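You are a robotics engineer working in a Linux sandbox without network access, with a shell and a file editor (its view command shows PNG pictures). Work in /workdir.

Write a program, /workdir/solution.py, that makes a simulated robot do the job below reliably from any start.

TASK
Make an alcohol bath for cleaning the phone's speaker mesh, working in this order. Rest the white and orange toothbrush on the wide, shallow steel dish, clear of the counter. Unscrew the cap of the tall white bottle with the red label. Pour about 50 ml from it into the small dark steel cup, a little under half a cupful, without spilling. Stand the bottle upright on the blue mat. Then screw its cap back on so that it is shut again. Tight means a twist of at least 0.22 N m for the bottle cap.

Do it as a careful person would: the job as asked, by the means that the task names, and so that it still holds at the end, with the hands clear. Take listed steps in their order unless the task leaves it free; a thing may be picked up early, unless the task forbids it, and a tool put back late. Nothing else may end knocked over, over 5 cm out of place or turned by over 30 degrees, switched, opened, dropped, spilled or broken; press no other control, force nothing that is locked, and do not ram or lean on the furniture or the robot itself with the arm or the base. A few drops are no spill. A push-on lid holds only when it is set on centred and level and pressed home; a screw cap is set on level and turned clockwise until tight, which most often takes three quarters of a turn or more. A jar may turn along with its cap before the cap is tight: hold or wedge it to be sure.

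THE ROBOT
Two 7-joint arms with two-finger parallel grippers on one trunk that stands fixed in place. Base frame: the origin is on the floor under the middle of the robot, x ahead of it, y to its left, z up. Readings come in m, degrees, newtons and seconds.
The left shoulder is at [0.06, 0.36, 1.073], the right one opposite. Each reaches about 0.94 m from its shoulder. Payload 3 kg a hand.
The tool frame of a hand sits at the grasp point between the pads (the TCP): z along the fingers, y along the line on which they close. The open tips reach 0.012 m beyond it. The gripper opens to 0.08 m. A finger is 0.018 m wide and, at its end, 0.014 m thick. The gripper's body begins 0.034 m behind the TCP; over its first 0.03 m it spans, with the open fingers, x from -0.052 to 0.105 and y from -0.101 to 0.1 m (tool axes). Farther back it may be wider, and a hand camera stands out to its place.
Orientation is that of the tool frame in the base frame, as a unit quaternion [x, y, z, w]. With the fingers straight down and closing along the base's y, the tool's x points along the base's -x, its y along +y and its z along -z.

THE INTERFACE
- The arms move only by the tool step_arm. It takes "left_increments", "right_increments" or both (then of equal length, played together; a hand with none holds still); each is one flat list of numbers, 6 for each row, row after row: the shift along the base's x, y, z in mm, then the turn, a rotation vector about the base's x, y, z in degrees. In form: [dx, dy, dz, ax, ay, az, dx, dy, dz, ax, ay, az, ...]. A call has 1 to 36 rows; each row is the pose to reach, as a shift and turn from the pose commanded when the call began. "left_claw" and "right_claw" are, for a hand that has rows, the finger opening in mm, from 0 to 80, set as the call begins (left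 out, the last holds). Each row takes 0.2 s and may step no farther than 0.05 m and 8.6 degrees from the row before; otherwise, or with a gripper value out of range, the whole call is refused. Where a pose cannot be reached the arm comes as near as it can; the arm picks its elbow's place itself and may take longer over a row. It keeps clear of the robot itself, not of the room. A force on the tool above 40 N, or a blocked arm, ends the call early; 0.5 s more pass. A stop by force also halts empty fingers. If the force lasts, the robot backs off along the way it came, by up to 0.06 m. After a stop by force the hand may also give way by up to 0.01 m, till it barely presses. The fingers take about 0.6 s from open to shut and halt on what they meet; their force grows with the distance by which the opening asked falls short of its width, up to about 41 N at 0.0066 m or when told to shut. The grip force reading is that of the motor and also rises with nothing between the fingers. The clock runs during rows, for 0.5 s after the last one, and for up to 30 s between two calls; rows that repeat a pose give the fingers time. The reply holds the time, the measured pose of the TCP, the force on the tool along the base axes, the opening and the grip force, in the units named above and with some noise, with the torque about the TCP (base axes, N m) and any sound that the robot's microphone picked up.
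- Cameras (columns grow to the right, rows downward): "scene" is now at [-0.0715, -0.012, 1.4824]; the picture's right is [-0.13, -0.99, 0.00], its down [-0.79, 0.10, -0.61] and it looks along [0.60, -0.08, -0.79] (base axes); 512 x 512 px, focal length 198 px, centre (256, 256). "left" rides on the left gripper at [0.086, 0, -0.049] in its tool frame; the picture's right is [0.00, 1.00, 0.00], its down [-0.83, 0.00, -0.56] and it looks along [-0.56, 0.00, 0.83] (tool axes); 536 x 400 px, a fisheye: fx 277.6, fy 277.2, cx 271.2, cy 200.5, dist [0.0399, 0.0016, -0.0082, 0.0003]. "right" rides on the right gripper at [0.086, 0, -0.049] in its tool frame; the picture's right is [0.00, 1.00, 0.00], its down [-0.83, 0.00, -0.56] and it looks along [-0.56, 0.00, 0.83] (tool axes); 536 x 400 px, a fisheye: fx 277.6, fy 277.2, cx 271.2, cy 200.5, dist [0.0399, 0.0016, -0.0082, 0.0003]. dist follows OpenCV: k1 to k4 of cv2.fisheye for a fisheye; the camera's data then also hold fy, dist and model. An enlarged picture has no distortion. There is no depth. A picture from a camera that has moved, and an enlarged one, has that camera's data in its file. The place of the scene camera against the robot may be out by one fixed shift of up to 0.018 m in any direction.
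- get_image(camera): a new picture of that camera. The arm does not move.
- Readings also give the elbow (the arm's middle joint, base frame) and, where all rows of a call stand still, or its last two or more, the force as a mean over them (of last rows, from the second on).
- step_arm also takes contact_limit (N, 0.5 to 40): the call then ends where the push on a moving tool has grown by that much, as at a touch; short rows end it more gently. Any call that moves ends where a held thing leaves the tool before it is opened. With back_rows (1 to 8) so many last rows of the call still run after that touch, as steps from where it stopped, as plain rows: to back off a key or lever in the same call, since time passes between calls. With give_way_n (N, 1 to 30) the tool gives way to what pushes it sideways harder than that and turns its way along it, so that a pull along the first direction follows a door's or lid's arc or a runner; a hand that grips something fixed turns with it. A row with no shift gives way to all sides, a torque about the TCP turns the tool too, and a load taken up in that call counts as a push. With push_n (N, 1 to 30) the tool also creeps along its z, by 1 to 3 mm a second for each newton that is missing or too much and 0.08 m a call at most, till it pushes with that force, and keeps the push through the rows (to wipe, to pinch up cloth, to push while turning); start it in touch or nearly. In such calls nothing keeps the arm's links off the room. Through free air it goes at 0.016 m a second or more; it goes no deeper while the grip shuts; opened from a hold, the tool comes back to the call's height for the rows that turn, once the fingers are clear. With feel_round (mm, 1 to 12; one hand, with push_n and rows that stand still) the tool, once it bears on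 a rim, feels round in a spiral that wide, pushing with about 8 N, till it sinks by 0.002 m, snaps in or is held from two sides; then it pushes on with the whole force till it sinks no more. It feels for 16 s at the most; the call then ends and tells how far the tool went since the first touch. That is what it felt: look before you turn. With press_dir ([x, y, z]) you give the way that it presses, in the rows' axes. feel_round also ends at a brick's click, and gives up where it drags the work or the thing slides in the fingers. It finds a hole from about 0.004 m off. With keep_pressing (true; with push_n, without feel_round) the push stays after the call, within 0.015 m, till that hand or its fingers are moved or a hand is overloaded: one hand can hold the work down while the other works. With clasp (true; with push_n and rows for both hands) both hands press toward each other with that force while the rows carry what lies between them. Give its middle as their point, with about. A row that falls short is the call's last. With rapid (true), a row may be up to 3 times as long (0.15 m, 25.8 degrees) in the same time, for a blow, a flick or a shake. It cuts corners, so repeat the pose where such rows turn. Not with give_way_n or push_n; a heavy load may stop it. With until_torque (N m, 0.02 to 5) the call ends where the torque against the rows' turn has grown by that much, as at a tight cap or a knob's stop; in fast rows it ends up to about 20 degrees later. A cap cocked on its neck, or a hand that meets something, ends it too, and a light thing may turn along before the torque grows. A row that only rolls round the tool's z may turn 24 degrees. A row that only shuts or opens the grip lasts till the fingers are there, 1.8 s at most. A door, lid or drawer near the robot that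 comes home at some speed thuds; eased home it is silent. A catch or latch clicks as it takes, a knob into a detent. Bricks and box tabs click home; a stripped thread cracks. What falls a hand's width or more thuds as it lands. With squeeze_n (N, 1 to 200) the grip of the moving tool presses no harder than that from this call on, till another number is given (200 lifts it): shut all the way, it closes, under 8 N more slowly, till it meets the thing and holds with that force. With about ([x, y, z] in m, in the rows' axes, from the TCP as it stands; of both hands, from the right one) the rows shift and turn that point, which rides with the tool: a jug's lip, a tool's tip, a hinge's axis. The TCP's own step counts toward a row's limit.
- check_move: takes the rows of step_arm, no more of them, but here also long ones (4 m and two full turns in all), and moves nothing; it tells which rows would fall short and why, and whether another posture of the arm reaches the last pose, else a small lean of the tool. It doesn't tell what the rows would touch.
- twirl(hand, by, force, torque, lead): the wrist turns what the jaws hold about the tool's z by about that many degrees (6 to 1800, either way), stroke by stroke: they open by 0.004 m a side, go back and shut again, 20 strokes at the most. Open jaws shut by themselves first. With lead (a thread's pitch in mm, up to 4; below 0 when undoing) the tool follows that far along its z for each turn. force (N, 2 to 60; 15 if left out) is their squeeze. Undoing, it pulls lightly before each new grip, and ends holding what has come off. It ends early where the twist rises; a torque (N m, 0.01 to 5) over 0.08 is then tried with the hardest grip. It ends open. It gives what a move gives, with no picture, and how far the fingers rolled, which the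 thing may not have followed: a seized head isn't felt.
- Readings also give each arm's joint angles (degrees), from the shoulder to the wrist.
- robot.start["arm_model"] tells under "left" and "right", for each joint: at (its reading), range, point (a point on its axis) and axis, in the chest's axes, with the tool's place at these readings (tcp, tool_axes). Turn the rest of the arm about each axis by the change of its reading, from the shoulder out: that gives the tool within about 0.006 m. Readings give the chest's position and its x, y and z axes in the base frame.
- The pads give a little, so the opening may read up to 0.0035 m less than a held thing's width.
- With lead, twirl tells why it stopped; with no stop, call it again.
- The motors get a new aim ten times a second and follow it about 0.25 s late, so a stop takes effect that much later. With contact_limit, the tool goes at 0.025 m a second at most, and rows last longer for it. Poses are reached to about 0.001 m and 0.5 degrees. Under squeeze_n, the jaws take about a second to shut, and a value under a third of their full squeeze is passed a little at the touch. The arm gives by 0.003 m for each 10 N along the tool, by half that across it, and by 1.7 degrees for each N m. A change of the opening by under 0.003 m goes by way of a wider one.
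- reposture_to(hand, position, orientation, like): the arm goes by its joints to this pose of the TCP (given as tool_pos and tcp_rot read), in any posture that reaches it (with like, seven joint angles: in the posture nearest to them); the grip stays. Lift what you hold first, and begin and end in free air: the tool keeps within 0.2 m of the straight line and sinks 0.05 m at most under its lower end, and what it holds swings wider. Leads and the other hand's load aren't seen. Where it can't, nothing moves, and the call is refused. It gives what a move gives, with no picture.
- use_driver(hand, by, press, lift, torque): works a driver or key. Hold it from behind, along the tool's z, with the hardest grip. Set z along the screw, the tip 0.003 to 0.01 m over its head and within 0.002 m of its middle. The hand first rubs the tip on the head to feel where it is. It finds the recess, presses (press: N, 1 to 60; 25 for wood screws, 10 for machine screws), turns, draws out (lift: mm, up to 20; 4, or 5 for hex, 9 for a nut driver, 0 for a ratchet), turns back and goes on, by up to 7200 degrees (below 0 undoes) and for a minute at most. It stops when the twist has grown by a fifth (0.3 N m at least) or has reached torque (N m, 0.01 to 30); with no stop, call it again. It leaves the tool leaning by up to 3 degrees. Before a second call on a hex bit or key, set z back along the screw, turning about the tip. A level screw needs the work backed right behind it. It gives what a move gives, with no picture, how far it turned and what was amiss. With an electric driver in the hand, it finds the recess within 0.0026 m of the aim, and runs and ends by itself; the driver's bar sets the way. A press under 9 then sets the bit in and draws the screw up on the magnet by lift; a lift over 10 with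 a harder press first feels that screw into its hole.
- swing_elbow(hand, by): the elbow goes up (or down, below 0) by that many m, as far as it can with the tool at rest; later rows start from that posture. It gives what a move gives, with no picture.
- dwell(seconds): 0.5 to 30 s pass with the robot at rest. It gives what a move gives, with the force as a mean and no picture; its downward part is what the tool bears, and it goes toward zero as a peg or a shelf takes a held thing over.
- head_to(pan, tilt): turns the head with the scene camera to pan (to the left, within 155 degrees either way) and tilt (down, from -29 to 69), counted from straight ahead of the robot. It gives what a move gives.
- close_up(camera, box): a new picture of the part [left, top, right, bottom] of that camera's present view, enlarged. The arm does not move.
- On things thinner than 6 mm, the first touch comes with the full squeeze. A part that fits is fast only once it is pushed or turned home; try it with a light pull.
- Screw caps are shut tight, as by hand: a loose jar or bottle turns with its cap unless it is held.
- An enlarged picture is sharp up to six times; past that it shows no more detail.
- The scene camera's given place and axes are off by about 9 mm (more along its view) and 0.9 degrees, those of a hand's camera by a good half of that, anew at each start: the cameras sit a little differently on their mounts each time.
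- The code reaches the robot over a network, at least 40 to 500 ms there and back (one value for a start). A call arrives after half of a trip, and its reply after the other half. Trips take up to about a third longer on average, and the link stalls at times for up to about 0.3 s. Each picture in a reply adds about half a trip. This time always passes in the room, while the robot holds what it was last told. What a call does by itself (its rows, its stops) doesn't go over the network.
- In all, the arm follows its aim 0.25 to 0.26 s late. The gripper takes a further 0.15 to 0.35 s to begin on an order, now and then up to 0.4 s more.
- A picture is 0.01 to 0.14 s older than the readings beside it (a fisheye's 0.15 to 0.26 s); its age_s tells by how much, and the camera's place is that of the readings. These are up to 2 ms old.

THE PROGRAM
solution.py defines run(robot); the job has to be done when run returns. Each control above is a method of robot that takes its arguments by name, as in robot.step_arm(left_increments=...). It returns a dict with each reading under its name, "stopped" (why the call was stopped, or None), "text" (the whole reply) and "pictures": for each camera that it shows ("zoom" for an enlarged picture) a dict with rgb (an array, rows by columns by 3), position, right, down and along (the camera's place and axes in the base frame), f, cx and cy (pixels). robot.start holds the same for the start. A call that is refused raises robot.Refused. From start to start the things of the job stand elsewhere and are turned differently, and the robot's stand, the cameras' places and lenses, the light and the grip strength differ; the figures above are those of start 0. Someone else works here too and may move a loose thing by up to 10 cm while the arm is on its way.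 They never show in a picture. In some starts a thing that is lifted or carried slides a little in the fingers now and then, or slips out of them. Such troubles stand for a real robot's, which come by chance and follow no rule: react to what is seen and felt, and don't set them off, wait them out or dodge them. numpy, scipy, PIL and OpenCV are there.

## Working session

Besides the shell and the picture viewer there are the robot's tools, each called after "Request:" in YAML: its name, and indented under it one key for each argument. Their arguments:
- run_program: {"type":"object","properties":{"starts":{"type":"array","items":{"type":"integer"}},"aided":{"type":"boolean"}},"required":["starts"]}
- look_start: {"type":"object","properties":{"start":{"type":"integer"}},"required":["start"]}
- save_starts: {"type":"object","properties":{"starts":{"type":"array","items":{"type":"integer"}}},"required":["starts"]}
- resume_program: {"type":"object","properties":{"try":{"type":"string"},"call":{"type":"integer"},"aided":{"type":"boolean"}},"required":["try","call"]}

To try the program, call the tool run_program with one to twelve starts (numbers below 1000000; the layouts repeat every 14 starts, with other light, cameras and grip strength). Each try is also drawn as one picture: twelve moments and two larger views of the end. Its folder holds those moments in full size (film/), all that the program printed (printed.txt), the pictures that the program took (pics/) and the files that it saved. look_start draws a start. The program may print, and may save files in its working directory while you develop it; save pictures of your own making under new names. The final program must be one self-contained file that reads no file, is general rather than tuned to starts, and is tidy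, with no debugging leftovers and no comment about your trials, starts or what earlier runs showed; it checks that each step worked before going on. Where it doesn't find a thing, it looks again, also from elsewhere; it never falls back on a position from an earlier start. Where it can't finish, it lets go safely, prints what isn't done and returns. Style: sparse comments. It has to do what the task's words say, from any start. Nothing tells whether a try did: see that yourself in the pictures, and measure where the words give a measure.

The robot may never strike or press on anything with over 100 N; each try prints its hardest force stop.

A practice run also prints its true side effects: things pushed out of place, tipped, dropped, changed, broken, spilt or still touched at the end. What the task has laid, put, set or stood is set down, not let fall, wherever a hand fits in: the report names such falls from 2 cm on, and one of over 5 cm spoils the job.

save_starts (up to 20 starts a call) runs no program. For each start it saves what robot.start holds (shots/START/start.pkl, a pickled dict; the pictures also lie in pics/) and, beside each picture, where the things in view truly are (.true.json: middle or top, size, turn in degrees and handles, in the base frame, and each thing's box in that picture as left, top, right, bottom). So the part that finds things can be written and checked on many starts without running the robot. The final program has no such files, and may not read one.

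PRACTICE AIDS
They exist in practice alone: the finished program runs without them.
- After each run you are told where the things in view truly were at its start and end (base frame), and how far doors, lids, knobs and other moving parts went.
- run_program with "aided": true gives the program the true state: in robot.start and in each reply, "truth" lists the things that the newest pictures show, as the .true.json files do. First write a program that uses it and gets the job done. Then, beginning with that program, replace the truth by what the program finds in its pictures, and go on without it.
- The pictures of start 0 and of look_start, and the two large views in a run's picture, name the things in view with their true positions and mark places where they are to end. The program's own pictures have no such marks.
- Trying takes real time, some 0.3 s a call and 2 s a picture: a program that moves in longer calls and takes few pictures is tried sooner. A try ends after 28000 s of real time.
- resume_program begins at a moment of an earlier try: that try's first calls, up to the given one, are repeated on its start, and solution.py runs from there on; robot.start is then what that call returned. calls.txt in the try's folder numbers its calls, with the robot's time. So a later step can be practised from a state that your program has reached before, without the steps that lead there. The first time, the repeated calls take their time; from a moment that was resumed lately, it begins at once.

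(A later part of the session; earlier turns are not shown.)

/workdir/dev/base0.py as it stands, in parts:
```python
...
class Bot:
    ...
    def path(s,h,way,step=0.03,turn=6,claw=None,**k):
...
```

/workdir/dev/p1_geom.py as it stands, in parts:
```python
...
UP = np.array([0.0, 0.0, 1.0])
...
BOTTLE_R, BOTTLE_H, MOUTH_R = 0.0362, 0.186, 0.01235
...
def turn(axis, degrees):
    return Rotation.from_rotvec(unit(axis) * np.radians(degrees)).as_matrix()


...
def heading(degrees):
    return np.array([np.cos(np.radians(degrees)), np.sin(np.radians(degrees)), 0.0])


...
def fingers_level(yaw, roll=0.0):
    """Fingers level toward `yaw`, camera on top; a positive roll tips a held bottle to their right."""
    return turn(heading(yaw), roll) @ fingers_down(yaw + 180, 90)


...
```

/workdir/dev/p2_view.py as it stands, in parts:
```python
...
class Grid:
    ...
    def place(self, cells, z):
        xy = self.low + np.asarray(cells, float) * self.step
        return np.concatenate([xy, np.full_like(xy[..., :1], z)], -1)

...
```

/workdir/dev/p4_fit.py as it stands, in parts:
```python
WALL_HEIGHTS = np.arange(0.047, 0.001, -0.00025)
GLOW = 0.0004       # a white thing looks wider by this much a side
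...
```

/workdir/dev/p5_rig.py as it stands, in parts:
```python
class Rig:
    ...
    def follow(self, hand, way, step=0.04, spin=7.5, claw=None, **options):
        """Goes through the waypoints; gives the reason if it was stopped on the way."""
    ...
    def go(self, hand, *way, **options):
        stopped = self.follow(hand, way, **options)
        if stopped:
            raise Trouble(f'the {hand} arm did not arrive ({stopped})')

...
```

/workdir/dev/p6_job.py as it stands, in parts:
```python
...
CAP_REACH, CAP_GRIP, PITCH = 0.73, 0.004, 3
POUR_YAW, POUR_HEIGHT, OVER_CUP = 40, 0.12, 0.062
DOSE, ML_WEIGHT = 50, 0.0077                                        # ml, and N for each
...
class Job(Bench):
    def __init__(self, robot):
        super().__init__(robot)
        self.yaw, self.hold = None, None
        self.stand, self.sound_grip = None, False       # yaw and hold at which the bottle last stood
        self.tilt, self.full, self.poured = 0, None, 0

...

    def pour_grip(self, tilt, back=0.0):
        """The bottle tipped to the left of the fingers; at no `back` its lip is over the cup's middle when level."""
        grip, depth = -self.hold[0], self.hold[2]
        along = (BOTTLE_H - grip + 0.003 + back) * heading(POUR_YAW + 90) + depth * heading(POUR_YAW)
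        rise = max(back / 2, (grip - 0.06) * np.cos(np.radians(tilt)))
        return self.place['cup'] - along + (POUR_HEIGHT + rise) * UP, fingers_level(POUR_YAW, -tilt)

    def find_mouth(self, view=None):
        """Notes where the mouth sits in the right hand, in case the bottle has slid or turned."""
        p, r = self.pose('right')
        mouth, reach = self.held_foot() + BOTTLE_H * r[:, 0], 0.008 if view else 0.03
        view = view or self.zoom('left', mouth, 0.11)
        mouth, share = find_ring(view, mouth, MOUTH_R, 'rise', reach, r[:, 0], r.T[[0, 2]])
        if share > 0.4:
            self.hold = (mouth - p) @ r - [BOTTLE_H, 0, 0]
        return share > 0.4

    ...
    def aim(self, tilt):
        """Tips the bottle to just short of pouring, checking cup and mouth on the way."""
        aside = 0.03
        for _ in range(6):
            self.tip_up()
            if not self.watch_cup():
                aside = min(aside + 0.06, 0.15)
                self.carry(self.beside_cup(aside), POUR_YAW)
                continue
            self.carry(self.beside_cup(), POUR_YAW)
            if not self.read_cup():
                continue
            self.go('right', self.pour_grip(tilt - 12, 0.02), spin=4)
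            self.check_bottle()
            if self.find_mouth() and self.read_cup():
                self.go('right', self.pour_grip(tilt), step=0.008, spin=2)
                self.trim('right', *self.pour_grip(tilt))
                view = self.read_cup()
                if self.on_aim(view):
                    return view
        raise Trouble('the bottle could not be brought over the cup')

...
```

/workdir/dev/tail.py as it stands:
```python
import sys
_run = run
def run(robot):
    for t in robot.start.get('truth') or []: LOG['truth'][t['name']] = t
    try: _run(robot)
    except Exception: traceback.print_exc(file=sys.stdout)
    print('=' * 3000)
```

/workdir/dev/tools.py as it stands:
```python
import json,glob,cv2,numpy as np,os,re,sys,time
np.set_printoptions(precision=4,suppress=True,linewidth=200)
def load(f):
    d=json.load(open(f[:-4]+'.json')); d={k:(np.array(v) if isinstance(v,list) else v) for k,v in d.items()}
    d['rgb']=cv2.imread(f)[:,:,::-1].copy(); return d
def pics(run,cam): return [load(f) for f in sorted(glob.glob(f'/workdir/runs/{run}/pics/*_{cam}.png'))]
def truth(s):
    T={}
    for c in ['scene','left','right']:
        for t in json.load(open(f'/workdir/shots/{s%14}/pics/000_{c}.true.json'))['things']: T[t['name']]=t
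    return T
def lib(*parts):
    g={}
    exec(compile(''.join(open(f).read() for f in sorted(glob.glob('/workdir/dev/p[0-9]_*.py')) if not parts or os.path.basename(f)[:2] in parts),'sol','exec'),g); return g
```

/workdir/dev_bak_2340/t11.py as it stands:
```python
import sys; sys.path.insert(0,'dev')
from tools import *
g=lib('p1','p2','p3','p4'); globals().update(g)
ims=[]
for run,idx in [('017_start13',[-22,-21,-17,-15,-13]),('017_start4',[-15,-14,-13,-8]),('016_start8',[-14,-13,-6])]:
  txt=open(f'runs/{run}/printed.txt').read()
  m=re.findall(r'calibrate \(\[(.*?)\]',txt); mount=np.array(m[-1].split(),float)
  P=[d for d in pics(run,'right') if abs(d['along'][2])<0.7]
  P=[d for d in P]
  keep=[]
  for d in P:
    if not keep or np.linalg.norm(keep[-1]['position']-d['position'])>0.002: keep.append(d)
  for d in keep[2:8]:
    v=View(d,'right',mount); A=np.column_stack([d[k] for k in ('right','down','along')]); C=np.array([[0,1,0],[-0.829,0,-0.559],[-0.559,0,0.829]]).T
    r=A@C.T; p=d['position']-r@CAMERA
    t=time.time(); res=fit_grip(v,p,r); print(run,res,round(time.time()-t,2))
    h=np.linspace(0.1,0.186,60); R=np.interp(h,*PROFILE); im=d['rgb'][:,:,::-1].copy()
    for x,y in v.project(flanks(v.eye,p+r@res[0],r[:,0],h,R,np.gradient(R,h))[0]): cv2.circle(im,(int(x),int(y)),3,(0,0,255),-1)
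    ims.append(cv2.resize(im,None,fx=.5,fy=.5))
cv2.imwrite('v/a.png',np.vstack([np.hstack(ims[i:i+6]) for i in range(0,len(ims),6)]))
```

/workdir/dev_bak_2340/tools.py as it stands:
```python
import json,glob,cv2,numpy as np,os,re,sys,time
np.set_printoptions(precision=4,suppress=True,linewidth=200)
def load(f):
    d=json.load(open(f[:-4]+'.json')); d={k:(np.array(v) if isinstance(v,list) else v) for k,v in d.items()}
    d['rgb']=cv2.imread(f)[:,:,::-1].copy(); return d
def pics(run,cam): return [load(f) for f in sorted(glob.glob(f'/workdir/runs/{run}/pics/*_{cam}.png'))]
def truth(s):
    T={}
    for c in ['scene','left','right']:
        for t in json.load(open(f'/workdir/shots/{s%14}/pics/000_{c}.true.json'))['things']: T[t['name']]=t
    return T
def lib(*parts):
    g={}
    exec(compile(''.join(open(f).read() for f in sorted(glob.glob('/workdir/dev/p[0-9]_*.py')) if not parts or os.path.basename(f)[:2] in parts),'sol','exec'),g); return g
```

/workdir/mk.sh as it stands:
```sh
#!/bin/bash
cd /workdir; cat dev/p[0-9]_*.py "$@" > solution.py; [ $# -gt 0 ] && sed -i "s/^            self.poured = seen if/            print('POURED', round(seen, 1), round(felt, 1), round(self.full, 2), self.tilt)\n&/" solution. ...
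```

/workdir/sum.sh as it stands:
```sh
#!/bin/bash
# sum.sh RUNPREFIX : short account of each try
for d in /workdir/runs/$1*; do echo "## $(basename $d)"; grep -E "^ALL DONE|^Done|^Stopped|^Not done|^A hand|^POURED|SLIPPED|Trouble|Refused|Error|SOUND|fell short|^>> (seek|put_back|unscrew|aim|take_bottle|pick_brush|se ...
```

```bash
cd /workdir && grep -nE "TRUE alc|>> (lift|carry|set_down|aim|pour|stand)|step_arm r" runs/014_start2/printed.txt | cut -c1-170 | head -90
```

```text
3:1 3s step_arm r [0.5808, -0.2918, 1.0998] q [-2, -2, 8, 116, 7, 72, 48] F [-0.8, -0.4, 0.1] w 0.0802 
9:6 8s step_arm r [0.3879, -0.2889, 1.1323] q [7, -45, 5, 150, 3, 69, 9] F [0.0, 0.1, -0.4] w 0.0802 
13:9 12s step_arm r [0.5847, -0.3699, 1.0991] q [10, -2, -8, 116, -7, 71, -51] F [-0.1, 0.0, -0.1] w 0.0802 
17:12 15s step_arm r [0.5634, -0.3439, 1.0739] q [11, 11, -8, 102, -4, 97, -11] F [-0.2, 0.0, 0.1] w 0.0802 
21:15 17s step_arm r [0.5595, -0.3299, 1.1421] q [11, 2, -8, 102, 2, 95, 3] F [-1.1, 0.0, 0.8] w 0.0802 
89:40 74s step_arm r [0.5595, -0.33, 1.1421] q [11, 2, -8, 102, 2, 95, 3] F [-0.9, 0.6, -0.9] w 0.0802 
90:41 76s step_arm r [0.5771, -0.436, 1.1089] q [5, -1, -14, 113, 0, 76, 0] F [1.0, 1.0, 0.0] w 0.0802 
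92:43 79s step_arm r [0.5915, -0.5062, 1.1083] q [2, 3, -16, 109, -5, 74, -44] F [-0.4, -0.8, -0.1] w 0.0802 
106:50 87s step_arm r [0.4293, -0.4596, 0.8743] q [-44, 23, -4, 151, 88, 92, 6] F [0.1, -0.1, 0.3] w 0.0802 
112:54 91s step_arm r [0.4701, -0.4197, 0.8762] q [-39, 22, 2, 151, 97, 89, 7] F [-0.7, -0.1, 0.1] w 0.0802 
118:58 95s step_arm r [0.4772, -0.413, 0.8741] q [-39, 23, 2, 150, 98, 88, 6] F [-0.4, -0.2, 0.3] w 0.0802 
119:59 98s step_arm r [0.5163, -0.3741, 0.8754] q [-34, 24, 7, 148, 106, 85, 8] F [-0.7, -0.9, 0.7] w 0.0802 
121:60 100s step_arm r [0.5164, -0.3742, 0.8755] q [-34, 24, 7, 148, 106, 85, 8] F [0.2, 0.1, 0.1] w 0.072 
126:>> lift (0.0300)
127:   TRUE alcohol bottle [0.517, -0.372, 0.903] tilt 0
129:61 102s step_arm r [0.5155, -0.3734, 0.9038] q [-34, 18, 8, 151, 107, 84, 10] F [0.6, 0.1, -3.0] w 0.0722 
131:>> carry ([ 0.51   -0.215   0.8298],50)
132:   TRUE alcohol bottle [0.51, -0.215, 0.905] tilt 0
134:62 110s step_arm r [0.5087, -0.2168, 0.9058] q [-22, 16, 20, 155, 126, 80, 5] F [0.6, 0.1, -2.3] w 0.0722 
136:>> set_down ([ 0.51   -0.215   0.7998])
137:   TRUE alcohol bottle [0.509, -0.215, 0.893] tilt 0
139:63 112s step_arm r [0.5077, -0.2171, 0.8935] q [-24, 19, 21, 154, 125, 80, 3] F [0.6, -1.3, 0.7] w 0.0722 stopped in row 9 (right hand): the force on the tool changed
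141:65 115s step_arm r [0.5088, -0.2171, 0.8936] q [-24, 19, 21, 154, 125, 80, 3] F [-0.7, -0.2, -0.4] w 0.0797 
142:66 117s step_arm r [0.5076, -0.2174, 0.8745] q [-24, 23, 20, 152, 124, 80, 0] F [0.1, 0.6, 0.2] w 0.0797 
143:67 119s step_arm r [0.5077, -0.2175, 0.8747] q [-24, 23, 20, 152, 124, 80, 0] F [-0.1, -0.3, 0.6] w 0.072 
171:>> pour ()
182:>> lift (0.0620)
183:   TRUE alcohol bottle [0.51, -0.214, 0.93] tilt 0
184:87 206s step_arm r [0.5078, -0.2166, 0.9371] q [-24, 9, 23, 157, 127, 78, 10] F [-0.5, -1.0, -2.0] w 0.0724 
187:>> carry ([ 0.7419 -0.3472  0.8618],40)
188:   TRUE alcohol bottle [0.741, -0.347, 0.928] tilt 1
189:88 218s step_arm r [0.7389, -0.3489, 0.9365] q [-24, 32, 15, 117, 121, 65, 22] F [0.8, -0.1, -2.8] w 0.0722 
191:>> carry ([ 0.7927 -0.4026  0.8618],40)
192:   TRUE alcohol bottle [0.793, -0.403, 0.929] tilt 1
193:89 222s step_arm r [0.7909, -0.4051, 0.9378] q [-25, 40, 12, 103, 115, 64, 30] F [0.1, 0.5, -2.4] w 0.0722 
195:>> carry ([ 0.8025 -0.4771  0.8618],40)
196:   TRUE alcohol bottle [0.803, -0.478, 0.928] tilt 0
197:90 226s step_arm r [0.8003, -0.4798, 0.9364] q [-29, 44, 9, 96, 109, 68, 35] F [-0.2, 0.3, -0.9] w 0.0722 
199:>> carry ([ 0.7697 -0.5677  0.8618],40)
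200:   TRUE alcohol bottle [0.771, -0.567, 0.922] tilt 0
201:91 231s step_arm r [0.768, -0.5692, 0.9363] q [-34, 45, 5, 94, 102, 75, 38] F [0.3, -0.4, -2.6] w 0.0721 
205:>> aim (81.0000)
214:>> carry ([ 0.7699 -0.5675  0.8618],40)
215:96 239s step_arm r [0.7683, -0.5691, 0.9372] q [-34, 45, 5, 94, 102, 74, 39] F [0.0, 0.0, -2.5] w 0.0721 
218:   TRUE alcohol bottle [0.777, -0.573, 0.922] tilt 69
219:98 244s step_arm r [0.7614, -0.5596, 0.9297] q [-32, 44, 3, 97, 105, 76, -32] F [0.1, 0.5, -2.2] w 0.0721 
224:   TRUE alcohol bottle [0.774, -0.566, 0.913] tilt 1
225:100 250s step_arm r [0.771, -0.5678, 0.9341] q [-35, 46, 7, 94, 102, 74, 38] F [-1.0, 0.1, -2.6] w 0.0721 
234:>> carry ([ 0.7698 -0.5678  0.8618],40)
235:   TRUE alcohol bottle [0.77, -0.568, 0.917] tilt 1
236:104 252s step_arm r [0.7673, -0.5698, 0.9375] q [-35, 44, 6, 95, 102, 74, 39] F [0.1, 0.1, -1.7] w 0.0721 
239:   TRUE alcohol bottle [0.778, -0.572, 0.921] tilt 69
240:106 258s step_arm r [0.7632, -0.5596, 0.9289] q [-32, 44, 3, 96, 104, 76, -31] F [0.2, 0.1, -2.5] w 0.0721 
245:   TRUE alcohol bottle [0.773, -0.566, 0.914] tilt 1
246:108 263s step_arm r [0.7701, -0.5679, 0.9346] q [-35, 45, 6, 94, 102, 74, 39] F [0.1, -0.7, -3.7] w 0.0721 
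255:>> carry ([ 0.77   -0.5677  0.8618],40)
256:   TRUE alcohol bottle [0.77, -0.568, 0.916] tilt 1
257:112 266s step_arm r [0.7675, -0.5701, 0.9372] q [-35, 45, 6, 94, 102, 75, 39] F [0.2, -0.2, -2.5] w 0.0721 
260:   TRUE alcohol bottle [0.779, -0.572, 0.922] tilt 69
261:114 271s step_arm r [0.7634, -0.5595, 0.9295] q [-33, 44, 4, 96, 104, 75, -31] F [-0.1, 0.0, -1.9] w 0.0721 
266:   TRUE alcohol bottle [0.772, -0.565, 0.913] tilt 1
267:116 276s step_arm r [0.7693, -0.5674, 0.9341] q [-34, 45, 6, 94, 103, 74, 38] F [0.6, 0.6, -1.9] w 0.0721 
276:>> carry ([ 0.7699 -0.5677  0.8618],40)
277:   TRUE alcohol bottle [0.77, -0.567, 0.916] tilt 1
278:120 279s step_arm r [0.7672, -0.5696, 0.9372] q [-35, 45, 6, 94, 103, 75, 38] F [-1.0, 0.0, -2.6] w 0.0721 
281:   TRUE alcohol bottle [0.78, -0.573, 0.923] tilt 68
282:122 284s step_arm r [0.7645, -0.5598, 0.9309] q [-32, 44, 4, 96, 104, 75, -31] F [0.1, 1.3, -2.8] w 0.0721 
287:   TRUE alcohol bottle [0.773, -0.566, 0.913] tilt 1
288:124 290s step_arm r [0.7701, -0.5681, 0.9339] q [-35, 45, 7, 94, 102, 74, 38] F [0.0, 0.5, -3.1] w 0.0721 
```

```bash
cd /workdir && cat dev/pourfilm.py dev/flow.py; python3 dev/pourfilm.py 12 020_start110 019_start101 019_start103 019_start105; sed -n '/def run_out/,/def pour(self)/p' dev_bak_2340/p6_job.py
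```

```text
import cv2,glob,numpy as np,sys
rows=[]; N=int(sys.argv[1])
for run in sys.argv[2:]:
    fs=sorted(glob.glob(f'/workdir/runs/{run}/pics/*zoom.png'))[:-4][-N:]
    ims=[]
    for f in fs:
        im=cv2.imread(f); h,w=im.shape[:2]; im=im[int(h*.08):int(h*.8),int(w*.22):int(w*.78)][::-1,::-1]; im=cv2.resize(im,(1500//N,int(1500//N*1.28)),interpolation=cv2.INTER_AREA)
        im=(255*(im/255.)**0.7).astype(np.uint8)
        cv2.putText(im,f[-12:-9],(3,12),0,0.4,(0,255,255),1); ims.append(im)
    cv2.putText(ims[0],run,(3,26),0,0.4,(0,255,0),1)
    rows.append(np.hstack(ims))
cv2.imwrite('/workdir/v/a.png',np.vstack(rows))
import re,glob,sys
for f in sorted(glob.glob(f'/workdir/runs/{sys.argv[1]}*/printed.txt')):
    out=[]; at=None
    for l in open(f):
        if l.startswith('>> tip ('): out.append('@%.2f'%float(l.split('(')[1].split(')')[0])); at=None
        elif l.startswith('   AT'):
            a=float(l.split()[1])
            if at is None or abs(a-at)>0.1: out.append(f'[{a}]'); at=a
        elif 'cup_volume' in l: out.append(str(round(float(l.split()[-1]))))
        elif l.startswith('POURED'): out.append('P('+l.split()[2]+')')
    s=' '.join(out); m=re.search('@8[67]',s); s=s[m.start() if m else 0:]
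    print(f.split('/')[-2],s)
    def run_out(self, tilt, empty, full):
        """Tips on by small steps till the cup holds the dose; the weight guards against a misread level."""
        weights, levels = [], []
        while tilt < 110:
            weights.append(self.wait(1))
            view = self.read_cup()
            if not self.on_aim(view):
                break
            ml = max(self.gauge(view, empty), (full - np.mean(weights[-4:])) / ML_WEIGHT - 20 - 20 / len(weights))
            levels.append(ml)
            gain = np.clip(ml - levels[max(len(levels) - 2, 0)], 0, 8)
            if ml + gain >= DOSE:
                break
            if len(levels) > 1 and gain < 2:
                tilt += 1.5 if ml < 4 else 0.5
                self.tip(tilt)
                levels = levels[-1:] if ml < 4 else []
        self.tip(tilt - 6)
        return tilt

    def pour(self):
```

View /workdir/v/a.png

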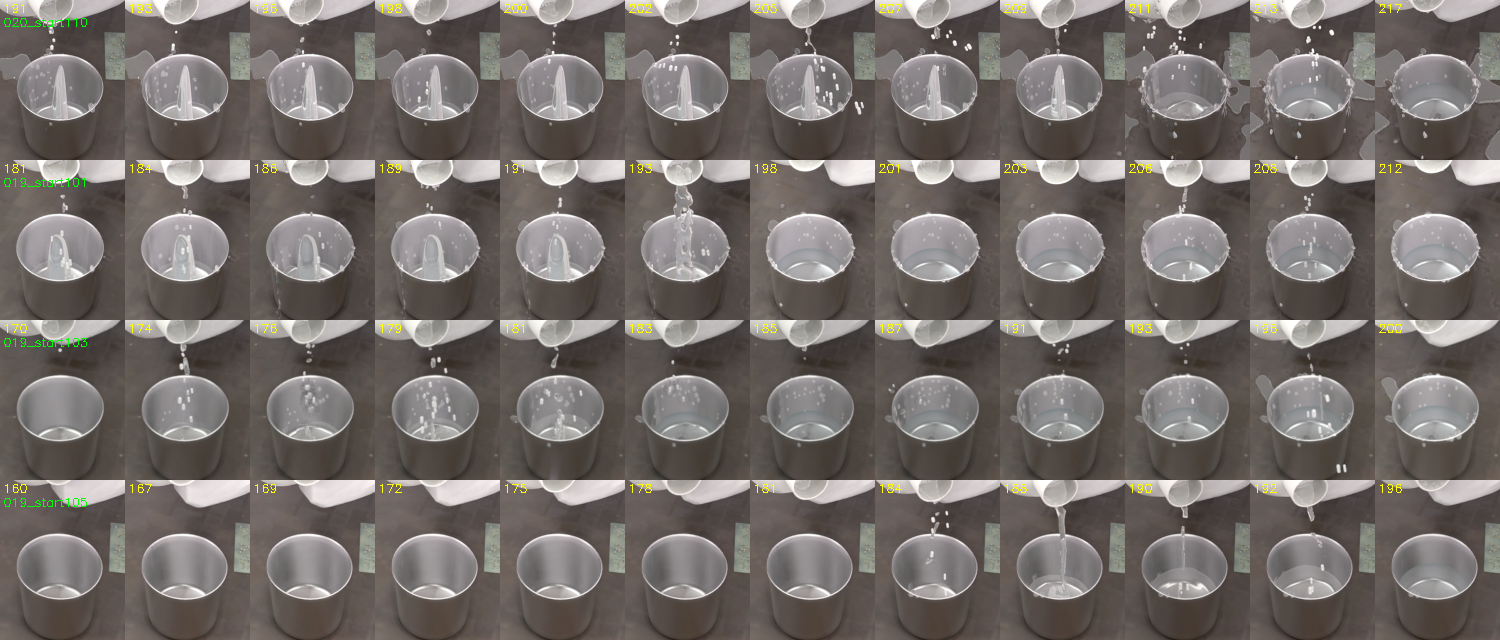

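```bash
cd /workdir && cp -r dev dev_bak_0250 && python3 - <<'EOF'
import re
s=open('dev/p6_job.py').read()
s=s.replace("POUR_YAW, POUR_HEIGHT, OVER_CUP = 40, 0.12, 0.062","POUR_YAW, POUR_DIP, POUR_HEIGHT, OVER_CUP = 40, 25, 0.086, 0.062")
old=s[s.index("    def pour_grip("):s.index("    def find_mouth(self")]
new='''    def pour_grip(self, tilt, back=0.0):
        """The bottle tipped to the left of the fingers; at no `back` its lip is low over the cup when level.

        The fingers dip as it tips, which keeps the gripper's body off the counter.
        """
        grip, depth, cosine = -self.hold[0], self.hold[2], np.cos(np.radians(tilt))
        along = (BOTTLE_H - grip + 0.005 + back) * heading(POUR_YAW + 90) + depth * heading(POUR_YAW)
        rise = self.raised + back + max((grip - 0.055) * cosine, (grip - BOTTLE_H) * cosine)
        r = turn(heading(POUR_YAW), -tilt) @ fingers_level(POUR_YAW + POUR_DIP * min(tilt / 60, 1))
        return self.place['cup'] - along + (POUR_HEIGHT + rise) * UP, r

'''
s=s.replace(old,new)
s=s.replace("self.tilt, self.full, self.poured = 0, None, 0","self.tilt, self.raised, self.full, self.poured = 0, 0, None, 0")
s=s.replace("""                self.go('right', self.pour_grip(tilt), step=0.008, spin=2)
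                self.trim""","""                if self.follow('right', [self.pour_grip(tilt)], step=0.004, spin=2, contact_limit=4):
                    self.raised += 0.015
                    continue
                self.trim""")
open('dev/p6_job.py','w').write(s)
s=open('dev/p4_fit.py').read()
s=s.replace("np.arange(0.047, 0.001, -0.00025)","np.arange(0.040, 0.001, -0.00025)")
open('dev/p4_fit.py','w').write(s)
EOF
./mk.sh dev/log.py dev/tail.py
```

```text
1413 solution.py
```

Request:
run_program:
  starts: [110,101,103]
  aided: true

```text
start 110: the program ran to its end; ended at 648 s after 243 calls; force stops 0; side effects: none; picture: runs/025_start110/film.png
truly, at the start (base frame, m): toothbrush middle [0.506, 0.033, 0.809], turned -113.0 degrees; steel parts dish middle [0.8, 0.11, 0.821], turned -90.0 degrees; alcohol bottle middle [0.517, -0.193, 0.893], turned -111.0 degrees; steel rinse cup middle [0.59, -0.432, 0.826], turned 87.0 degrees; silicone repair mat middle [0.578, 0.137, 0.802], turned -90.0 degrees; bottle cap middle [0.517, -0.193, 0.98], turned -111.0 degrees; pry pick middle [0.571, 0.243, 0.802], turned -80.0 degrees; sim tray middle [0.671, 0.136, 0.803], turned -100.0 degrees; phone back cover middle [0.68, 0.223, 0.808], turned 94.0 degrees; pink swivel cap middle [0.705, 0.123, 0.808], turned to -0.0 degrees (shut 0.0, open 360.0); pink screwdriver middle [0.698, 0.068, 0.806], turned 83.0 degrees; opened phone middle [0.519, 0.39, 0.811], turned -80.0 degrees; used display pouch middle [0.618, 0.387, 0.806], turned 169.0 degrees; tape roll middle [0.758, 0.004, 0.816], turned -31.0 degrees
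truly, at the end (base frame, m): toothbrush middle [0.838, 0.096, 0.838], turned 164.0 degrees; steel parts dish middle [0.8, 0.11, 0.821], turned -90.0 degrees; alcohol bottle middle [0.58, 0.136, 0.895], turned -94.0 degrees; steel rinse cup middle [0.59, -0.432, 0.826], turned 87.0 degrees; silicone repair mat middle [0.577, 0.137, 0.802], turned -90.0 degrees; bottle cap middle [0.58, 0.136, 0.982], turned -115.0 degrees; sim tray middle [0.671, 0.136, 0.803], turned -100.0 degrees; sim card middle [0.671, 0.137, 0.803], turned -101.0 degrees; pink screwdriver middle [0.698, 0.068, 0.806], turned 83.0 degrees; pink swivel cap middle [0.705, 0.123, 0.808], turned to -0.0 degrees (shut 0.0, open 360.0); glue tube middle [0.708, -0.049, 0.809], turned -165.0 degrees; pry pick middle [0.571, 0.243, 0.802], turned -80.0 degrees; tape roll middle [0.758, 0.004, 0.816], turned -31.0 degrees; phone back cover middle [0.68, 0.223, 0.808], turned 94.0 degrees; microfibre cloth middle [0.638, -0.124, 0.805]; old battery middle [0.69, -0.132, 0.802], turned -124.0 degrees
truly, parts that move: pink swivel cap turns from 0 (shut) to 360 (open) degrees: -0 at the start, -0 to -0 on the way, -0 at the end
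================================================================================================================================================================================================================================================================================================================================================================================================================================================================================================================================================================================================================================================================================================================================================================================================================================================================================================================================================================================================================================================================================================================================================================================================================================================================================================================================================================================================================================================================================================================================================================================================================================================================================================================================================================================================================================================================================================================================================================================================================================================================================================================================================================================================================================================================================================================================================================================================================================================================================================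===================================================================================================

start 101: the program ran to its end; ended at 617 s after 247 calls; force stops 0; side effects: none; picture: runs/025_start101/film.png
truly, at the start (base frame, m): toothbrush middle [0.556, -0.017, 0.809], turned -113.0 degrees; steel parts dish middle [0.85, 0.06, 0.821], turned -90.0 degrees; alcohol bottle middle [0.621, -0.279, 0.893], turned 34.0 degrees; steel rinse cup middle [0.684, -0.479, 0.826], turned 179.0 degrees; silicone repair mat middle [0.628, 0.087, 0.802], turned -90.0 degrees; bottle cap middle [0.621, -0.279, 0.98], turned 34.0 degrees; sim tray middle [0.721, 0.086, 0.803], turned -100.0 degrees; pry pick middle [0.621, 0.193, 0.802], turned -80.0 degrees; pink screwdriver middle [0.748, 0.018, 0.806], turned 83.0 degrees; phone back cover middle [0.73, 0.173, 0.808], turned 94.0 degrees
truly, at the end (base frame, m): toothbrush middle [0.882, 0.047, 0.837], turned 162.0 degrees; steel parts dish middle [0.85, 0.06, 0.821], turned -90.0 degrees; alcohol bottle middle [0.608, 0.1, 0.895], turned 69.0 degrees; steel rinse cup middle [0.684, -0.479, 0.826], turned 179.0 degrees; silicone repair mat middle [0.628, 0.087, 0.802], turned -90.0 degrees; bottle cap middle [0.608, 0.1, 0.982], turned -128.0 degrees; sim tray middle [0.721, 0.086, 0.803], turned -100.0 degrees; sim card middle [0.721, 0.087, 0.803], turned -101.0 degrees; pink screwdriver middle [0.748, 0.018, 0.806], turned 83.0 degrees; pink swivel cap middle [0.755, 0.073, 0.808], turned to -0.0 degrees (shut 0.0, open 360.0); pry pick middle [0.621, 0.193, 0.802], turned -80.0 degrees; phone back cover middle [0.73, 0.173, 0.808], turned 94.0 degrees; glue tube middle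 [0.758, -0.099, 0.809], turned -165.0 degrees; opened phone middle [0.569, 0.34, 0.81], turned -80.0 degrees; tape roll middle [0.808, -0.046, 0.816], turned -31.0 degrees; microfibre cloth middle [0.688, -0.174, 0.805]
truly, parts that move: pink swivel cap turns from 0 (shut) to 360 (open) degrees: -0 at the start, -0 to -0 on the way, -0 at the end; green swivel cap turns from 0 (shut) to 360 (open) degrees: 0 at the start, 0 to 0 on the way, 0 at the end
===============================================================================================================================================================================================================================================================================================================================================================================================================================================================================================================================================================================================================================================================================================================================================================================================================================================================================================================================================================================================================================================================================================================================================================================================================================================================================================================================================================================================================================================================================================================================================================================================================================================================================================================================================================================================================================================================================================================================================================================================================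====================================================================================================================================================================================================================================================================================================================================================================================================================================================================================================================================================================================

start 103: the program ran to its end; ended at 566 s after 238 calls; force stops 0; side effects: none; picture: runs/025_start103/film.png
truly, at the start (base frame, m): toothbrush middle [0.456, 0.033, 0.809], turned -113.0 degrees; steel parts dish middle [0.75, 0.11, 0.821], turned -90.0 degrees; alcohol bottle middle [0.467, -0.353, 0.893], turned -1.0 degrees; steel rinse cup middle [0.57, -0.446, 0.826], turned 126.0 degrees; silicone repair mat middle [0.528, 0.137, 0.802], turned -90.0 degrees; bottle cap middle [0.467, -0.353, 0.98], turned -1.0 degrees; pry pick middle [0.521, 0.243, 0.802], turned -80.0 degrees
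truly, at the end (base frame, m): toothbrush middle [0.778, 0.098, 0.836], turned 162.0 degrees; steel parts dish middle [0.75, 0.11, 0.821], turned -90.0 degrees; alcohol bottle middle [0.525, 0.134, 0.895], turned 23.0 degrees; steel rinse cup middle [0.57, -0.446, 0.826], turned 126.0 degrees; silicone repair mat middle [0.528, 0.137, 0.802], turned -90.0 degrees; bottle cap middle [0.525, 0.134, 0.982], turned -177.0 degrees; sim tray middle [0.621, 0.136, 0.803], turned -100.0 degrees; sim card middle [0.621, 0.137, 0.803], turned -101.0 degrees; pink screwdriver middle [0.648, 0.068, 0.806], turned 83.0 degrees; pink swivel cap middle [0.655, 0.123, 0.808], turned to -0.0 degrees (shut 0.0, open 360.0); pry pick middle [0.521, 0.243, 0.802], turned -80.0 degrees; glue tube middle [0.658, -0.049, 0.809], turned -165.0 degrees; tape roll middle [0.708, 0.004, 0.816], turned -31.0 degrees; phone back cover middle [0.63, 0.223, 0.808], turned 94.0 degrees; microfibre cloth middle [0.587, -0.125, 0.805]; old battery middle [0.64, -0.132, 0.802], turned -124.0 degrees
truly, parts that move: pink swivel cap turns from 0 (shut) to 360 (open) degrees: -0 at the start, -0 to -0 on the way, -0 at the end
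================================================================================================================================================================================================================================================================================================================================================================================================================================================================================================================================================================================================================================================================================================================================================================================================================================================================================================================================================================================================================================================================================================================================================================================================================================================================================================================================================================================================================================================================================================================================================================================================================================================================================================================================================================================================================================================================================================================================================================================================================================================================================================================================================================================================================================================================================================================================================================================================================================================================================================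===================================================================================================
```

```bash
cd /workdir; python3 dev/flow.py 025; ./sum.sh 025; python3 dev/pourfilm.py 16 025_start110 025_start101 025_start103
```

```text
025_start101 @87.39 [87.59] 0 1 7 9 13 10 12 13 13 @88.72 [88.73] 67 @82.72 [82.86] 30 P(26.6) [88.44] 32 34 35 37 38 @89.09 [89.4] 45 49 @83.09 [82.88] 51 P(52.6)
025_start103 @87.35 [87.24] 0 0 @88.85 [88.95] 13 19 21 20 @89.85 [89.69] 34 37 41 44 46 47 54 @83.85 [84.02] 55 P(53.9)
025_start110 @87.23 [87.22] 0 0 @88.73 [88.65] 10 13 62 @82.73 [82.97] 27 P(30.5) [88.23] 27 27 28 @89.39 [89.6] 37 41 45 48 50 @83.39 [83.76] 51 P(52.6)
## 025_start101
pick_brush;put_brush;take_bottle;unscrew; -271.0 off;aim (81.0000);POURED 29.9 26.6 2.42 88.71818120294333;POURED 51.4 52.6 2.42 89.08810772764905;seat_cap; sank; 262.0 tight;Done: the cup holds about 51 ml.;
75/75 79/80 88/87 94/95 
## 025_start103
pick_brush;put_brush;take_bottle;unscrew; -271.0 off;aim (81.0000);POURED 55.2 53.9 2.42 89.8541535827506;seat_cap; sank; 222.0 tight;Done: the cup holds about 55 ml.;
115/136 135/136 74/75 78/80 
## 025_start110
pick_brush;put_brush;take_bottle;unscrew; -441.0 off;aim (81.0000);POURED 27.5 30.5 2.46 88.72540610259614;POURED 50.8 52.6 2.46 89.38976394743335;seat_cap; sank; 232.0 tight;Done: the cup holds about 51 ml.;
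72/73 76/76 
```

View /workdir/v/a.png

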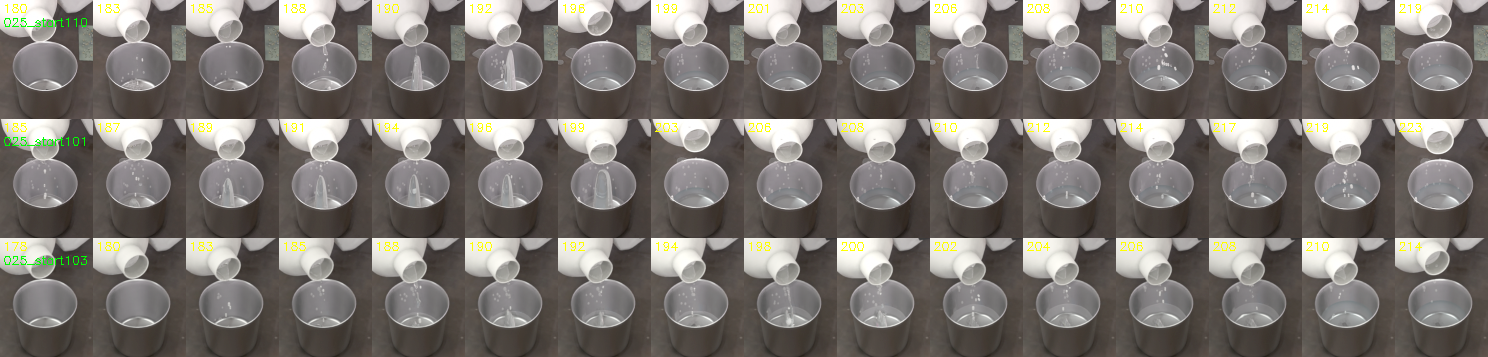

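```bash
cd /workdir && grep -E "GRIP|>> (lift|carry|set_down|put_back|travel|aim|bring|tip_up|run_out|stand)|SLIPP" runs/025_start101/printed.txt | cut -c1-120; echo; grep -E "GRIP|>> (lift|carry|set_down|put_back|travel|aim|bring|tip_up|run_out|stand)|SLIPP" runs/025_start103/printed.txt | cut -c1-120 | head -24; ls -l --time-style=full-iso runs/025_start110/pics | awk '{print $7, $9}' | grep png | sed -n '1p;10p;20p;30p;40p;50p;60p;70p;$p'; nproc; uptime
```

```text
>> bring_near ()
>> lift (0.0300)
   GRIP 0.075 true 0.075 depth 0.008 true 0.004
>> carry ([ 0.585  -0.145   0.8302],50)
   GRIP 0.074 true 0.075 depth 0.007 true 0.003
>> set_down ([ 0.585  -0.145   0.8002],[-0.075  0.     0.004])
>> travel ([ 0.7797 -0.5919  0.8622],40)
>> tip_up ()
>> lift (0.0620)
   GRIP 0.074 true 0.076 depth 0.005 true 0.002
>> carry ([ 0.7575 -0.3777  0.8622],40)
   GRIP 0.079 true 0.080 depth 0.006 true 0.003
   GRIP 0.079 true 0.080 depth 0.006 true 0.004
>> carry ([ 0.8108 -0.4801  0.8622],40)
   GRIP 0.079 true 0.080 depth 0.008 true 0.004
>> carry ([ 0.7797 -0.5919  0.8622],40)
   GRIP 0.079 true 0.080 depth 0.007 true 0.003
>> aim (81.0000)
>> tip_up ()
>> carry ([ 0.7757 -0.5872  0.8622],40)
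   GRIP 0.079 true 0.080 depth 0.006 true 0.003
   GRIP 0.079 true 0.080 depth 0.006 true 0.003
>> run_out (arr)
>> run_out (arr)
>> stand_bottle ()
>> bring_to_mat ()
>> tip_up ()
   GRIP 0.082 true 0.082 depth 0.008 true 0.003
>> travel ([0.6125 0.1025 0.8372],75)
>> tip_up ()
>> carry ([ 0.8096 -0.4788  0.8622],40)
   GRIP 0.082 true 0.083 depth 0.007 true 0.003
>> carry ([ 0.7563 -0.3764  0.8622],40)
   GRIP 0.082 true 0.083 depth 0.007 true 0.003
>> carry ([0.6125 0.1025 0.8372],75)
   GRIP 0.088 true 0.087 depth 0.005 true 0.003
   GRIP 0.088 true 0.088 depth 0.005 true 0.003
   GRIP 0.094 true 0.095 depth 0.005 true 0.004
>> set_down ([0.6125 0.1025 0.8022],[-0.075  0.     0.004])

>> bring_near ()
>> lift (0.0300)
   GRIP 0.115 true 0.136 depth 0.004 true 0.003
>> carry ([ 0.46   -0.25    0.8295],50)
   GRIP 0.135 true 0.136 depth 0.004 true 0.003
   GRIP 0.135 true 0.136 depth 0.004 true 0.002
>> set_down ([ 0.46   -0.25    0.7995],[-0.075  0.     0.004])
>> travel ([ 0.6636 -0.5563  0.8615],40)
>> tip_up ()
>> lift (0.0620)
   GRIP 0.074 true 0.075 depth 0.005 true 0.003
>> carry ([ 0.6414 -0.3421  0.8615],40)
   GRIP 0.074 true 0.076 depth 0.005 true 0.004
   GRIP 0.074 true 0.076 depth 0.005 true 0.004
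>> carry ([ 0.6948 -0.4445  0.8615],40)
   GRIP 0.074 true 0.075 depth 0.005 true 0.004
>> carry ([ 0.6636 -0.5563  0.8615],40)
   GRIP 0.074 true 0.076 depth 0.005 true 0.003
>> aim (81.0000)
>> tip_up ()
>> carry ([ 0.6639 -0.5578  0.8615],40)
   GRIP 0.075 true 0.076 depth 0.005 true 0.004
   GRIP 0.076 true 0.076 depth 0.004 true 0.003
>> run_out (arr)
00:00:00.000000000 000_left.png
00:00:00.000000000 013_right.png
00:00:00.000000000 048_left.png
00:00:00.000000000 070_right.png
00:00:00.000000000 117_right.png
00:00:00.000000000 141_right.png
00:00:00.000000000 167_zoom.png
00:00:00.000000000 192_zoom.png
00:00:00.000000000 281_left.png
2
 03:11:23 up  9:40,  0 users,  load average: 0.07, 0.02, 0.00
```

```bash
cd /workdir && python3 - <<'EOF'
import cv2,glob,numpy as np
fs=[f'runs/025_start110/pics/{n}_zoom.png' for n in (185,192,219)]+[f'runs/025_start101/pics/{n}_zoom.png' for n in (199,223)]+[f'runs/025_start103/pics/{n}_zoom.png' for n in (214,)]
ims=[cv2.resize((255*(cv2.imread(f)/255.)**0.7).astype(np.uint8)[::-1,::-1],(480,480),interpolation=cv2.INTER_AREA) for f in fs]
cv2.imwrite('v/a.png',np.vstack([np.hstack(ims[:3]),np.hstack(ims[3:])]))
EOF
```

```text
(no output)
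```

View /workdir/v/a.png

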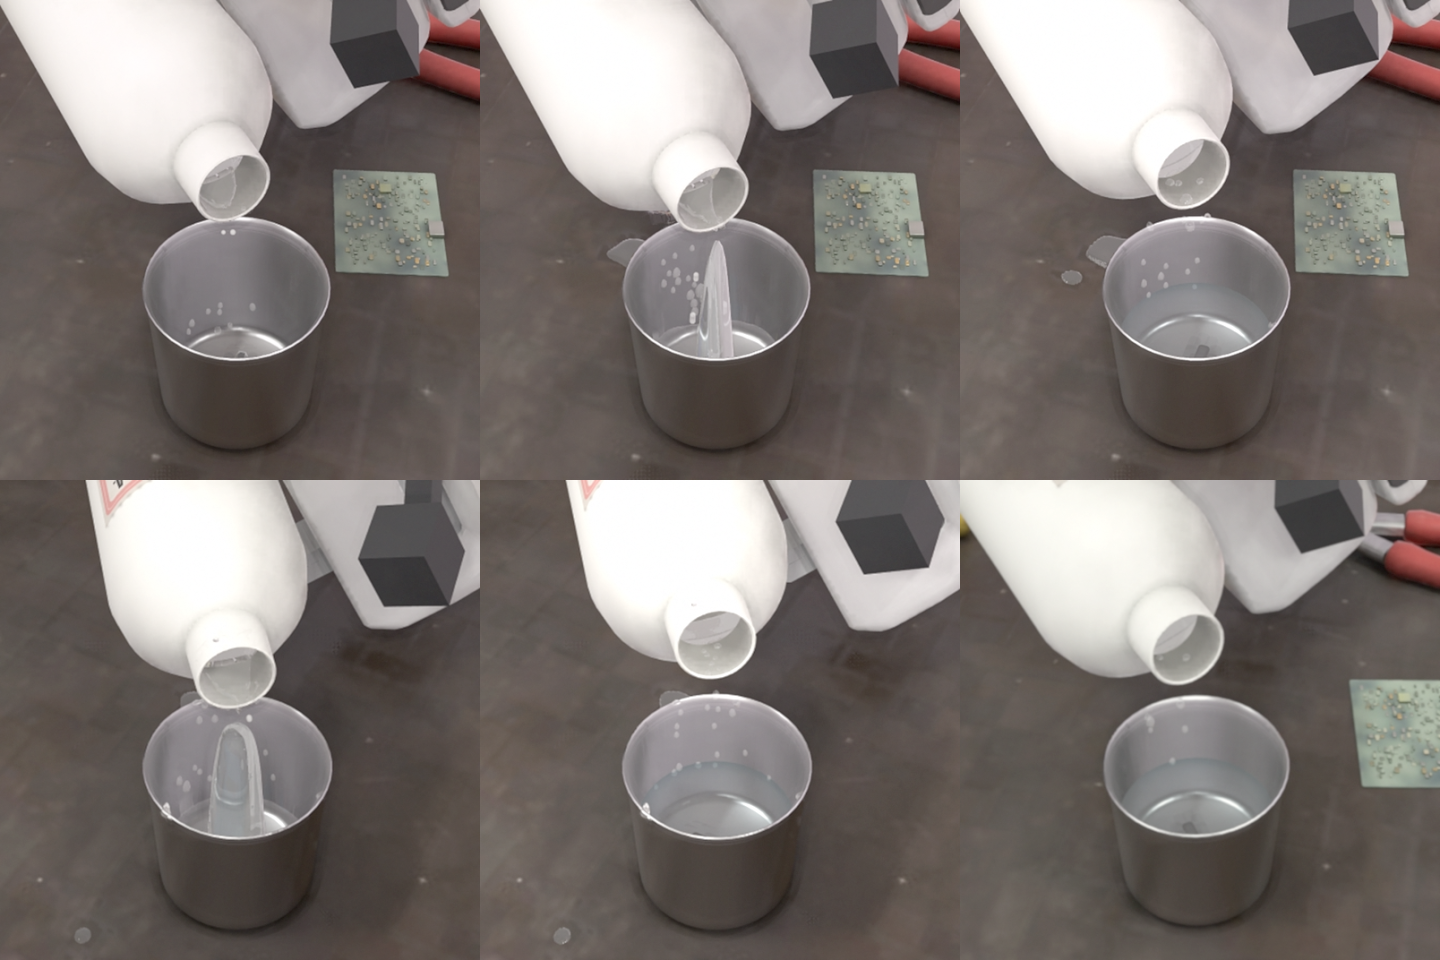

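```bash
cd /workdir && grep -B8 -A3 "GRIP 0.115 true 0.136" runs/025_start103/printed.txt | cut -c1-190; grep -B8 -A3 "GRIP 0.075 true 0.125" runs/020_start109/printed.txt | cut -c1-190; grep -B6 -A3 "GRIP 0.066" runs/020_start108/printed.txt | cut -c1-190; grep -h "fit_grip" runs/02[05]*/printed.txt | awk -F, '{print $NF}' | tr -d ')' | sort -n | awk '{printf "%.2f ",$1}'
```

```text
>> work_spot ()
<< work_spot ([ 0.46   -0.25    0.7995],50)
>> lift (0.0300)
   TRUE alcohol bottle [0.467, -0.352, 0.901] tilt 1
   TRUE bottle cap [0.466, -0.351, 0.987] tilt 1
56 102s step_arm r [0.4642, -0.3534, 0.9438] q [-20, 4, -7, 162, 107, 86, 13] F [-0.2, 0.1, -2.8] w 0.0716 
58 dwell 1 [0.09, -0.22, -2.54] [0.17, -0.07, -0.03]
   [59] fit_grip ([-0.135  0.     0.005],0.3708)
   GRIP 0.115 true 0.136 depth 0.004 true 0.003
<< lift None
>> carry ([ 0.46   -0.25    0.8295],50)
   TRUE alcohol bottle [0.461, -0.251, 0.902] tilt 1
   TRUE bottle cap [0.546, 0.225, 1.117] tilt 12
85 181s step_arm l [0.5464, 0.2238, 1.1235] q [14, -3, 4, 113, -6, 81, -30] F [0.2, 0.3, 1.3] w 0.0322 
<< park None
>> lift (0.0620)
   TRUE alcohol bottle [0.529, -0.197, 0.905] tilt 0
86 184s step_arm r [0.5253, -0.2007, 0.9374] q [-10, 10, 12, 154, 130, 78, 11] F [0.4, -0.1, -2.6] w 0.0709 
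88 dwell 1 [0.18, 0.11, -2.19] [0.15, 0.1, -0.09]
   [89] fit_grip ([-0.126  0.     0.008],0.3018)
   GRIP 0.075 true 0.125 depth 0.004 true 0.005
<< lift None
>> carry ([ 0.7283 -0.4134  0.8627],40)
   TRUE alcohol bottle [0.665, -0.344, 0.905] tilt 0
>> carry ([ 0.55   -0.18    0.8296],50)
   TRUE alcohol bottle [0.55, -0.18, 0.922] tilt 1
   TRUE bottle cap [0.549, -0.179, 1.009] tilt 1
62 110s step_arm r [0.5475, -0.183, 0.9438] q [0, 11, 5, 150, 133, 76, 12] F [-0.1, -0.3, -2.4] w 0.0725 
64 dwell 1 [0.03, -0.02, -2.36] [0.04, -0.05, 0.01]
   [65] fit_grip ([-0.066  0.     0.001],0.4708)
   GRIP 0.066 true 0.115 depth 0.001 true 0.004
<< carry None
>> set_down ([ 0.55   -0.18    0.7996],[-0.075  0.     0.004])
   TRUE alcohol bottle [0.55, -0.18, 0.893] tilt 1
0.26 0.29 0.30 0.34 0.37 0.37 0.39 0.40 0.40 0.40 0.40 0.40 0.40 0.40 0.41 0.41 0.41 0.42 0.42 0.42 0.42 0.43 0.43 0.43 0.43 0.44 0.44 0.44 0.44 0.44 0.44 0.45 0.45 0.45 0.45 0.46 0.46 0.46 0.46 0.46 0.46 0.47 0.47 0.47 0.49 0.51 0.51 0.52 0.55 0.61 0.62 0.63 0.63 0.65 0.66 0.71 0.72 0.73 0.73 0.74 0.76 0.76 0.76 0.76 0.77 0.77 0.77 0.78 0.78 0.78 0.80 0.80 0.81 0.81 0.82 0.84 0.84 0.84 0.85 0.85 0.87 0.87 0.87 0.87 0.88 0.88 0.88 0.88 0.88 0.88 0.88 0.88 0.88 0.89 0.89 0.89 0.90 0.90 0.90 0.90 0.90 0.92 0.92 0.92 0.92 0.93 0.93 0.93 0.94 0.94 0.94 
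```

```bash
cd /workdir && cat dev/t11.py; python3 - <<'EOF'
import cv2,glob,numpy as np
fs=['025_start103/pics/059','020_start109/pics/089','020_start108/pics/065','020_start108/pics/061','025_start101/pics/061','020_start110/pics/240']
import os
for r in ['020_start108','025_start101','020_start110']: print(sorted(os.path.basename(f)[:3] for f in glob.glob(f'runs/{r}/pics/*right.png')))
EOF
grep -h "fit_grip" runs/020_start108/printed.txt runs/020_start110/printed.txt
```

```text
import sys; sys.path.insert(0,'dev')
from tools import *
g=lib('p1','p2','p3','p4'); globals().update(g)
for run in ['017_start11','016_start6','017_start13','018_start22','018_start13']:
  txt=open(f'runs/{run}/printed.txt').read()
  m=re.findall(r'calibrate \(\[(.*?)\]',txt); mount=np.array(m[-1].split(),float)
  P=[d for d in pics(run,'right') if abs(d['along'][2])<0.7]
  keep=[]
  for d in P:
    if not keep or np.linalg.norm(keep[-1]['position']-d['position'])>0.002: keep.append(d)
    else: keep[-1]=d
  out=[]
  for d in keep[2:14]:
    v=View(d,'right',mount); A=np.column_stack([d[k] for k in ('right','down','along')]); C=np.array([[0,1,0],[-0.829,0,-0.559],[-0.559,0,0.829]]).T
    r=A@C.T; p=d['position']-r@CAMERA
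    t=time.time(); h,s=fit_grip(v,p,r); out.append(f'{-h[0]*1000:.0f}/{h[2]*1000:.0f}/{s:.2f}')
  print(run,' '.join(out),round(time.time()-t,2))
['000', '003', '006', '009', '013', '016', '020', '051', '053', '055', '058', '060', '063', '065', '067', '074', '076', '079', '081', '112', '114', '117', '119', '121', '123', '126', '128', '134', '136', '139', '141', '199', '201', '206', '209', '211', '213', '215', '217', '220', '222', '224', '226']
['000', '003', '007', '010', '013', '016', '020', '051', '053', '055', '058', '060', '063', '065', '067', '074', '076', '079', '081', '110', '112', '115', '117', '119', '121', '124', '126', '128', '130', '136', '138', '142', '144', '225', '227', '232', '234', '237', '239', '241', '243', '245', '248', '250', '252']
['000', '003', '007', '010', '013', '017', '020', '052', '054', '056', '059', '061', '064', '066', '068', '075', '078', '080', '083', '113', '115', '118', '120', '122', '124', '127', '129', '131', '133', '139', '141', '145', '147', '219', '221', '224', '226', '229', '231', '233', '235', '237', '239', '250', '252', '254', '257', '259', '261']
   [61] fit_grip ([-0.117  0.     0.006],0.2912)
   [65] fit_grip ([-0.066  0.     0.001],0.4708)
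   [91] fit_grip ([-0.076  0.     0.009],0.4018)
   [95] fit_grip ([-0.074  0.     0.01 ],0.4221)
   [99] fit_grip ([-0.074  0.     0.003],0.4550)
   [103] fit_grip ([-0.074  0.     0.01 ],0.4666)
   [110] fit_grip ([-0.074  0.     0.01 ],0.5124)
   [115] fit_grip ([-0.072  0.     0.008],0.6455)
   [169] fit_grip ([-0.074  0.     0.009],0.5108)
   [176] fit_grip ([-0.073  0.     0.004],0.4327)
   [180] fit_grip ([-0.074  0.     0.01 ],0.4360)
   [184] fit_grip ([-0.074  0.     0.01 ],0.4292)
   [188] fit_grip ([-0.074  0.     0.01 ],0.4346)
   [192] fit_grip ([-0.076  0.     0.01 ],0.4521)
   [61] fit_grip ([-0.073  0.     0.004],0.8191)
   [65] fit_grip ([-0.075  0.     0.002],0.8716)
   [91] fit_grip ([-0.075  0.     0.007],0.8086)
   [95] fit_grip ([-0.075  0.     0.007],0.7703)
   [99] fit_grip ([-0.077  0.     0.007],0.7561)
   [103] fit_grip ([-0.075  0.     0.007],0.7125)
   [107] fit_grip ([-0.077  0.     0.006],0.6632)
   [114] fit_grip ([-0.075  0.     0.007],0.7320)
   [119] fit_grip ([-0.079  0.     0.008],0.3742)
   [188] fit_grip ([-0.075  0.     0.012],0.6079)
   [193] fit_grip ([-0.082  0.     0.015],0.7573)
   [197] fit_grip ([-0.081  0.     0.015],0.8867)
   [201] fit_grip ([-0.082  0.     0.014],0.8516)
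   [205] fit_grip ([-0.082  0.     0.014],0.9218)
   [217] fit_grip ([-0.074  0.     0.001],0.8379)
   [221] fit_grip ([-0.073  0.     0.002],0.8654)
   [225] fit_grip ([-0.075  0.     0.   ],0.8820)
```

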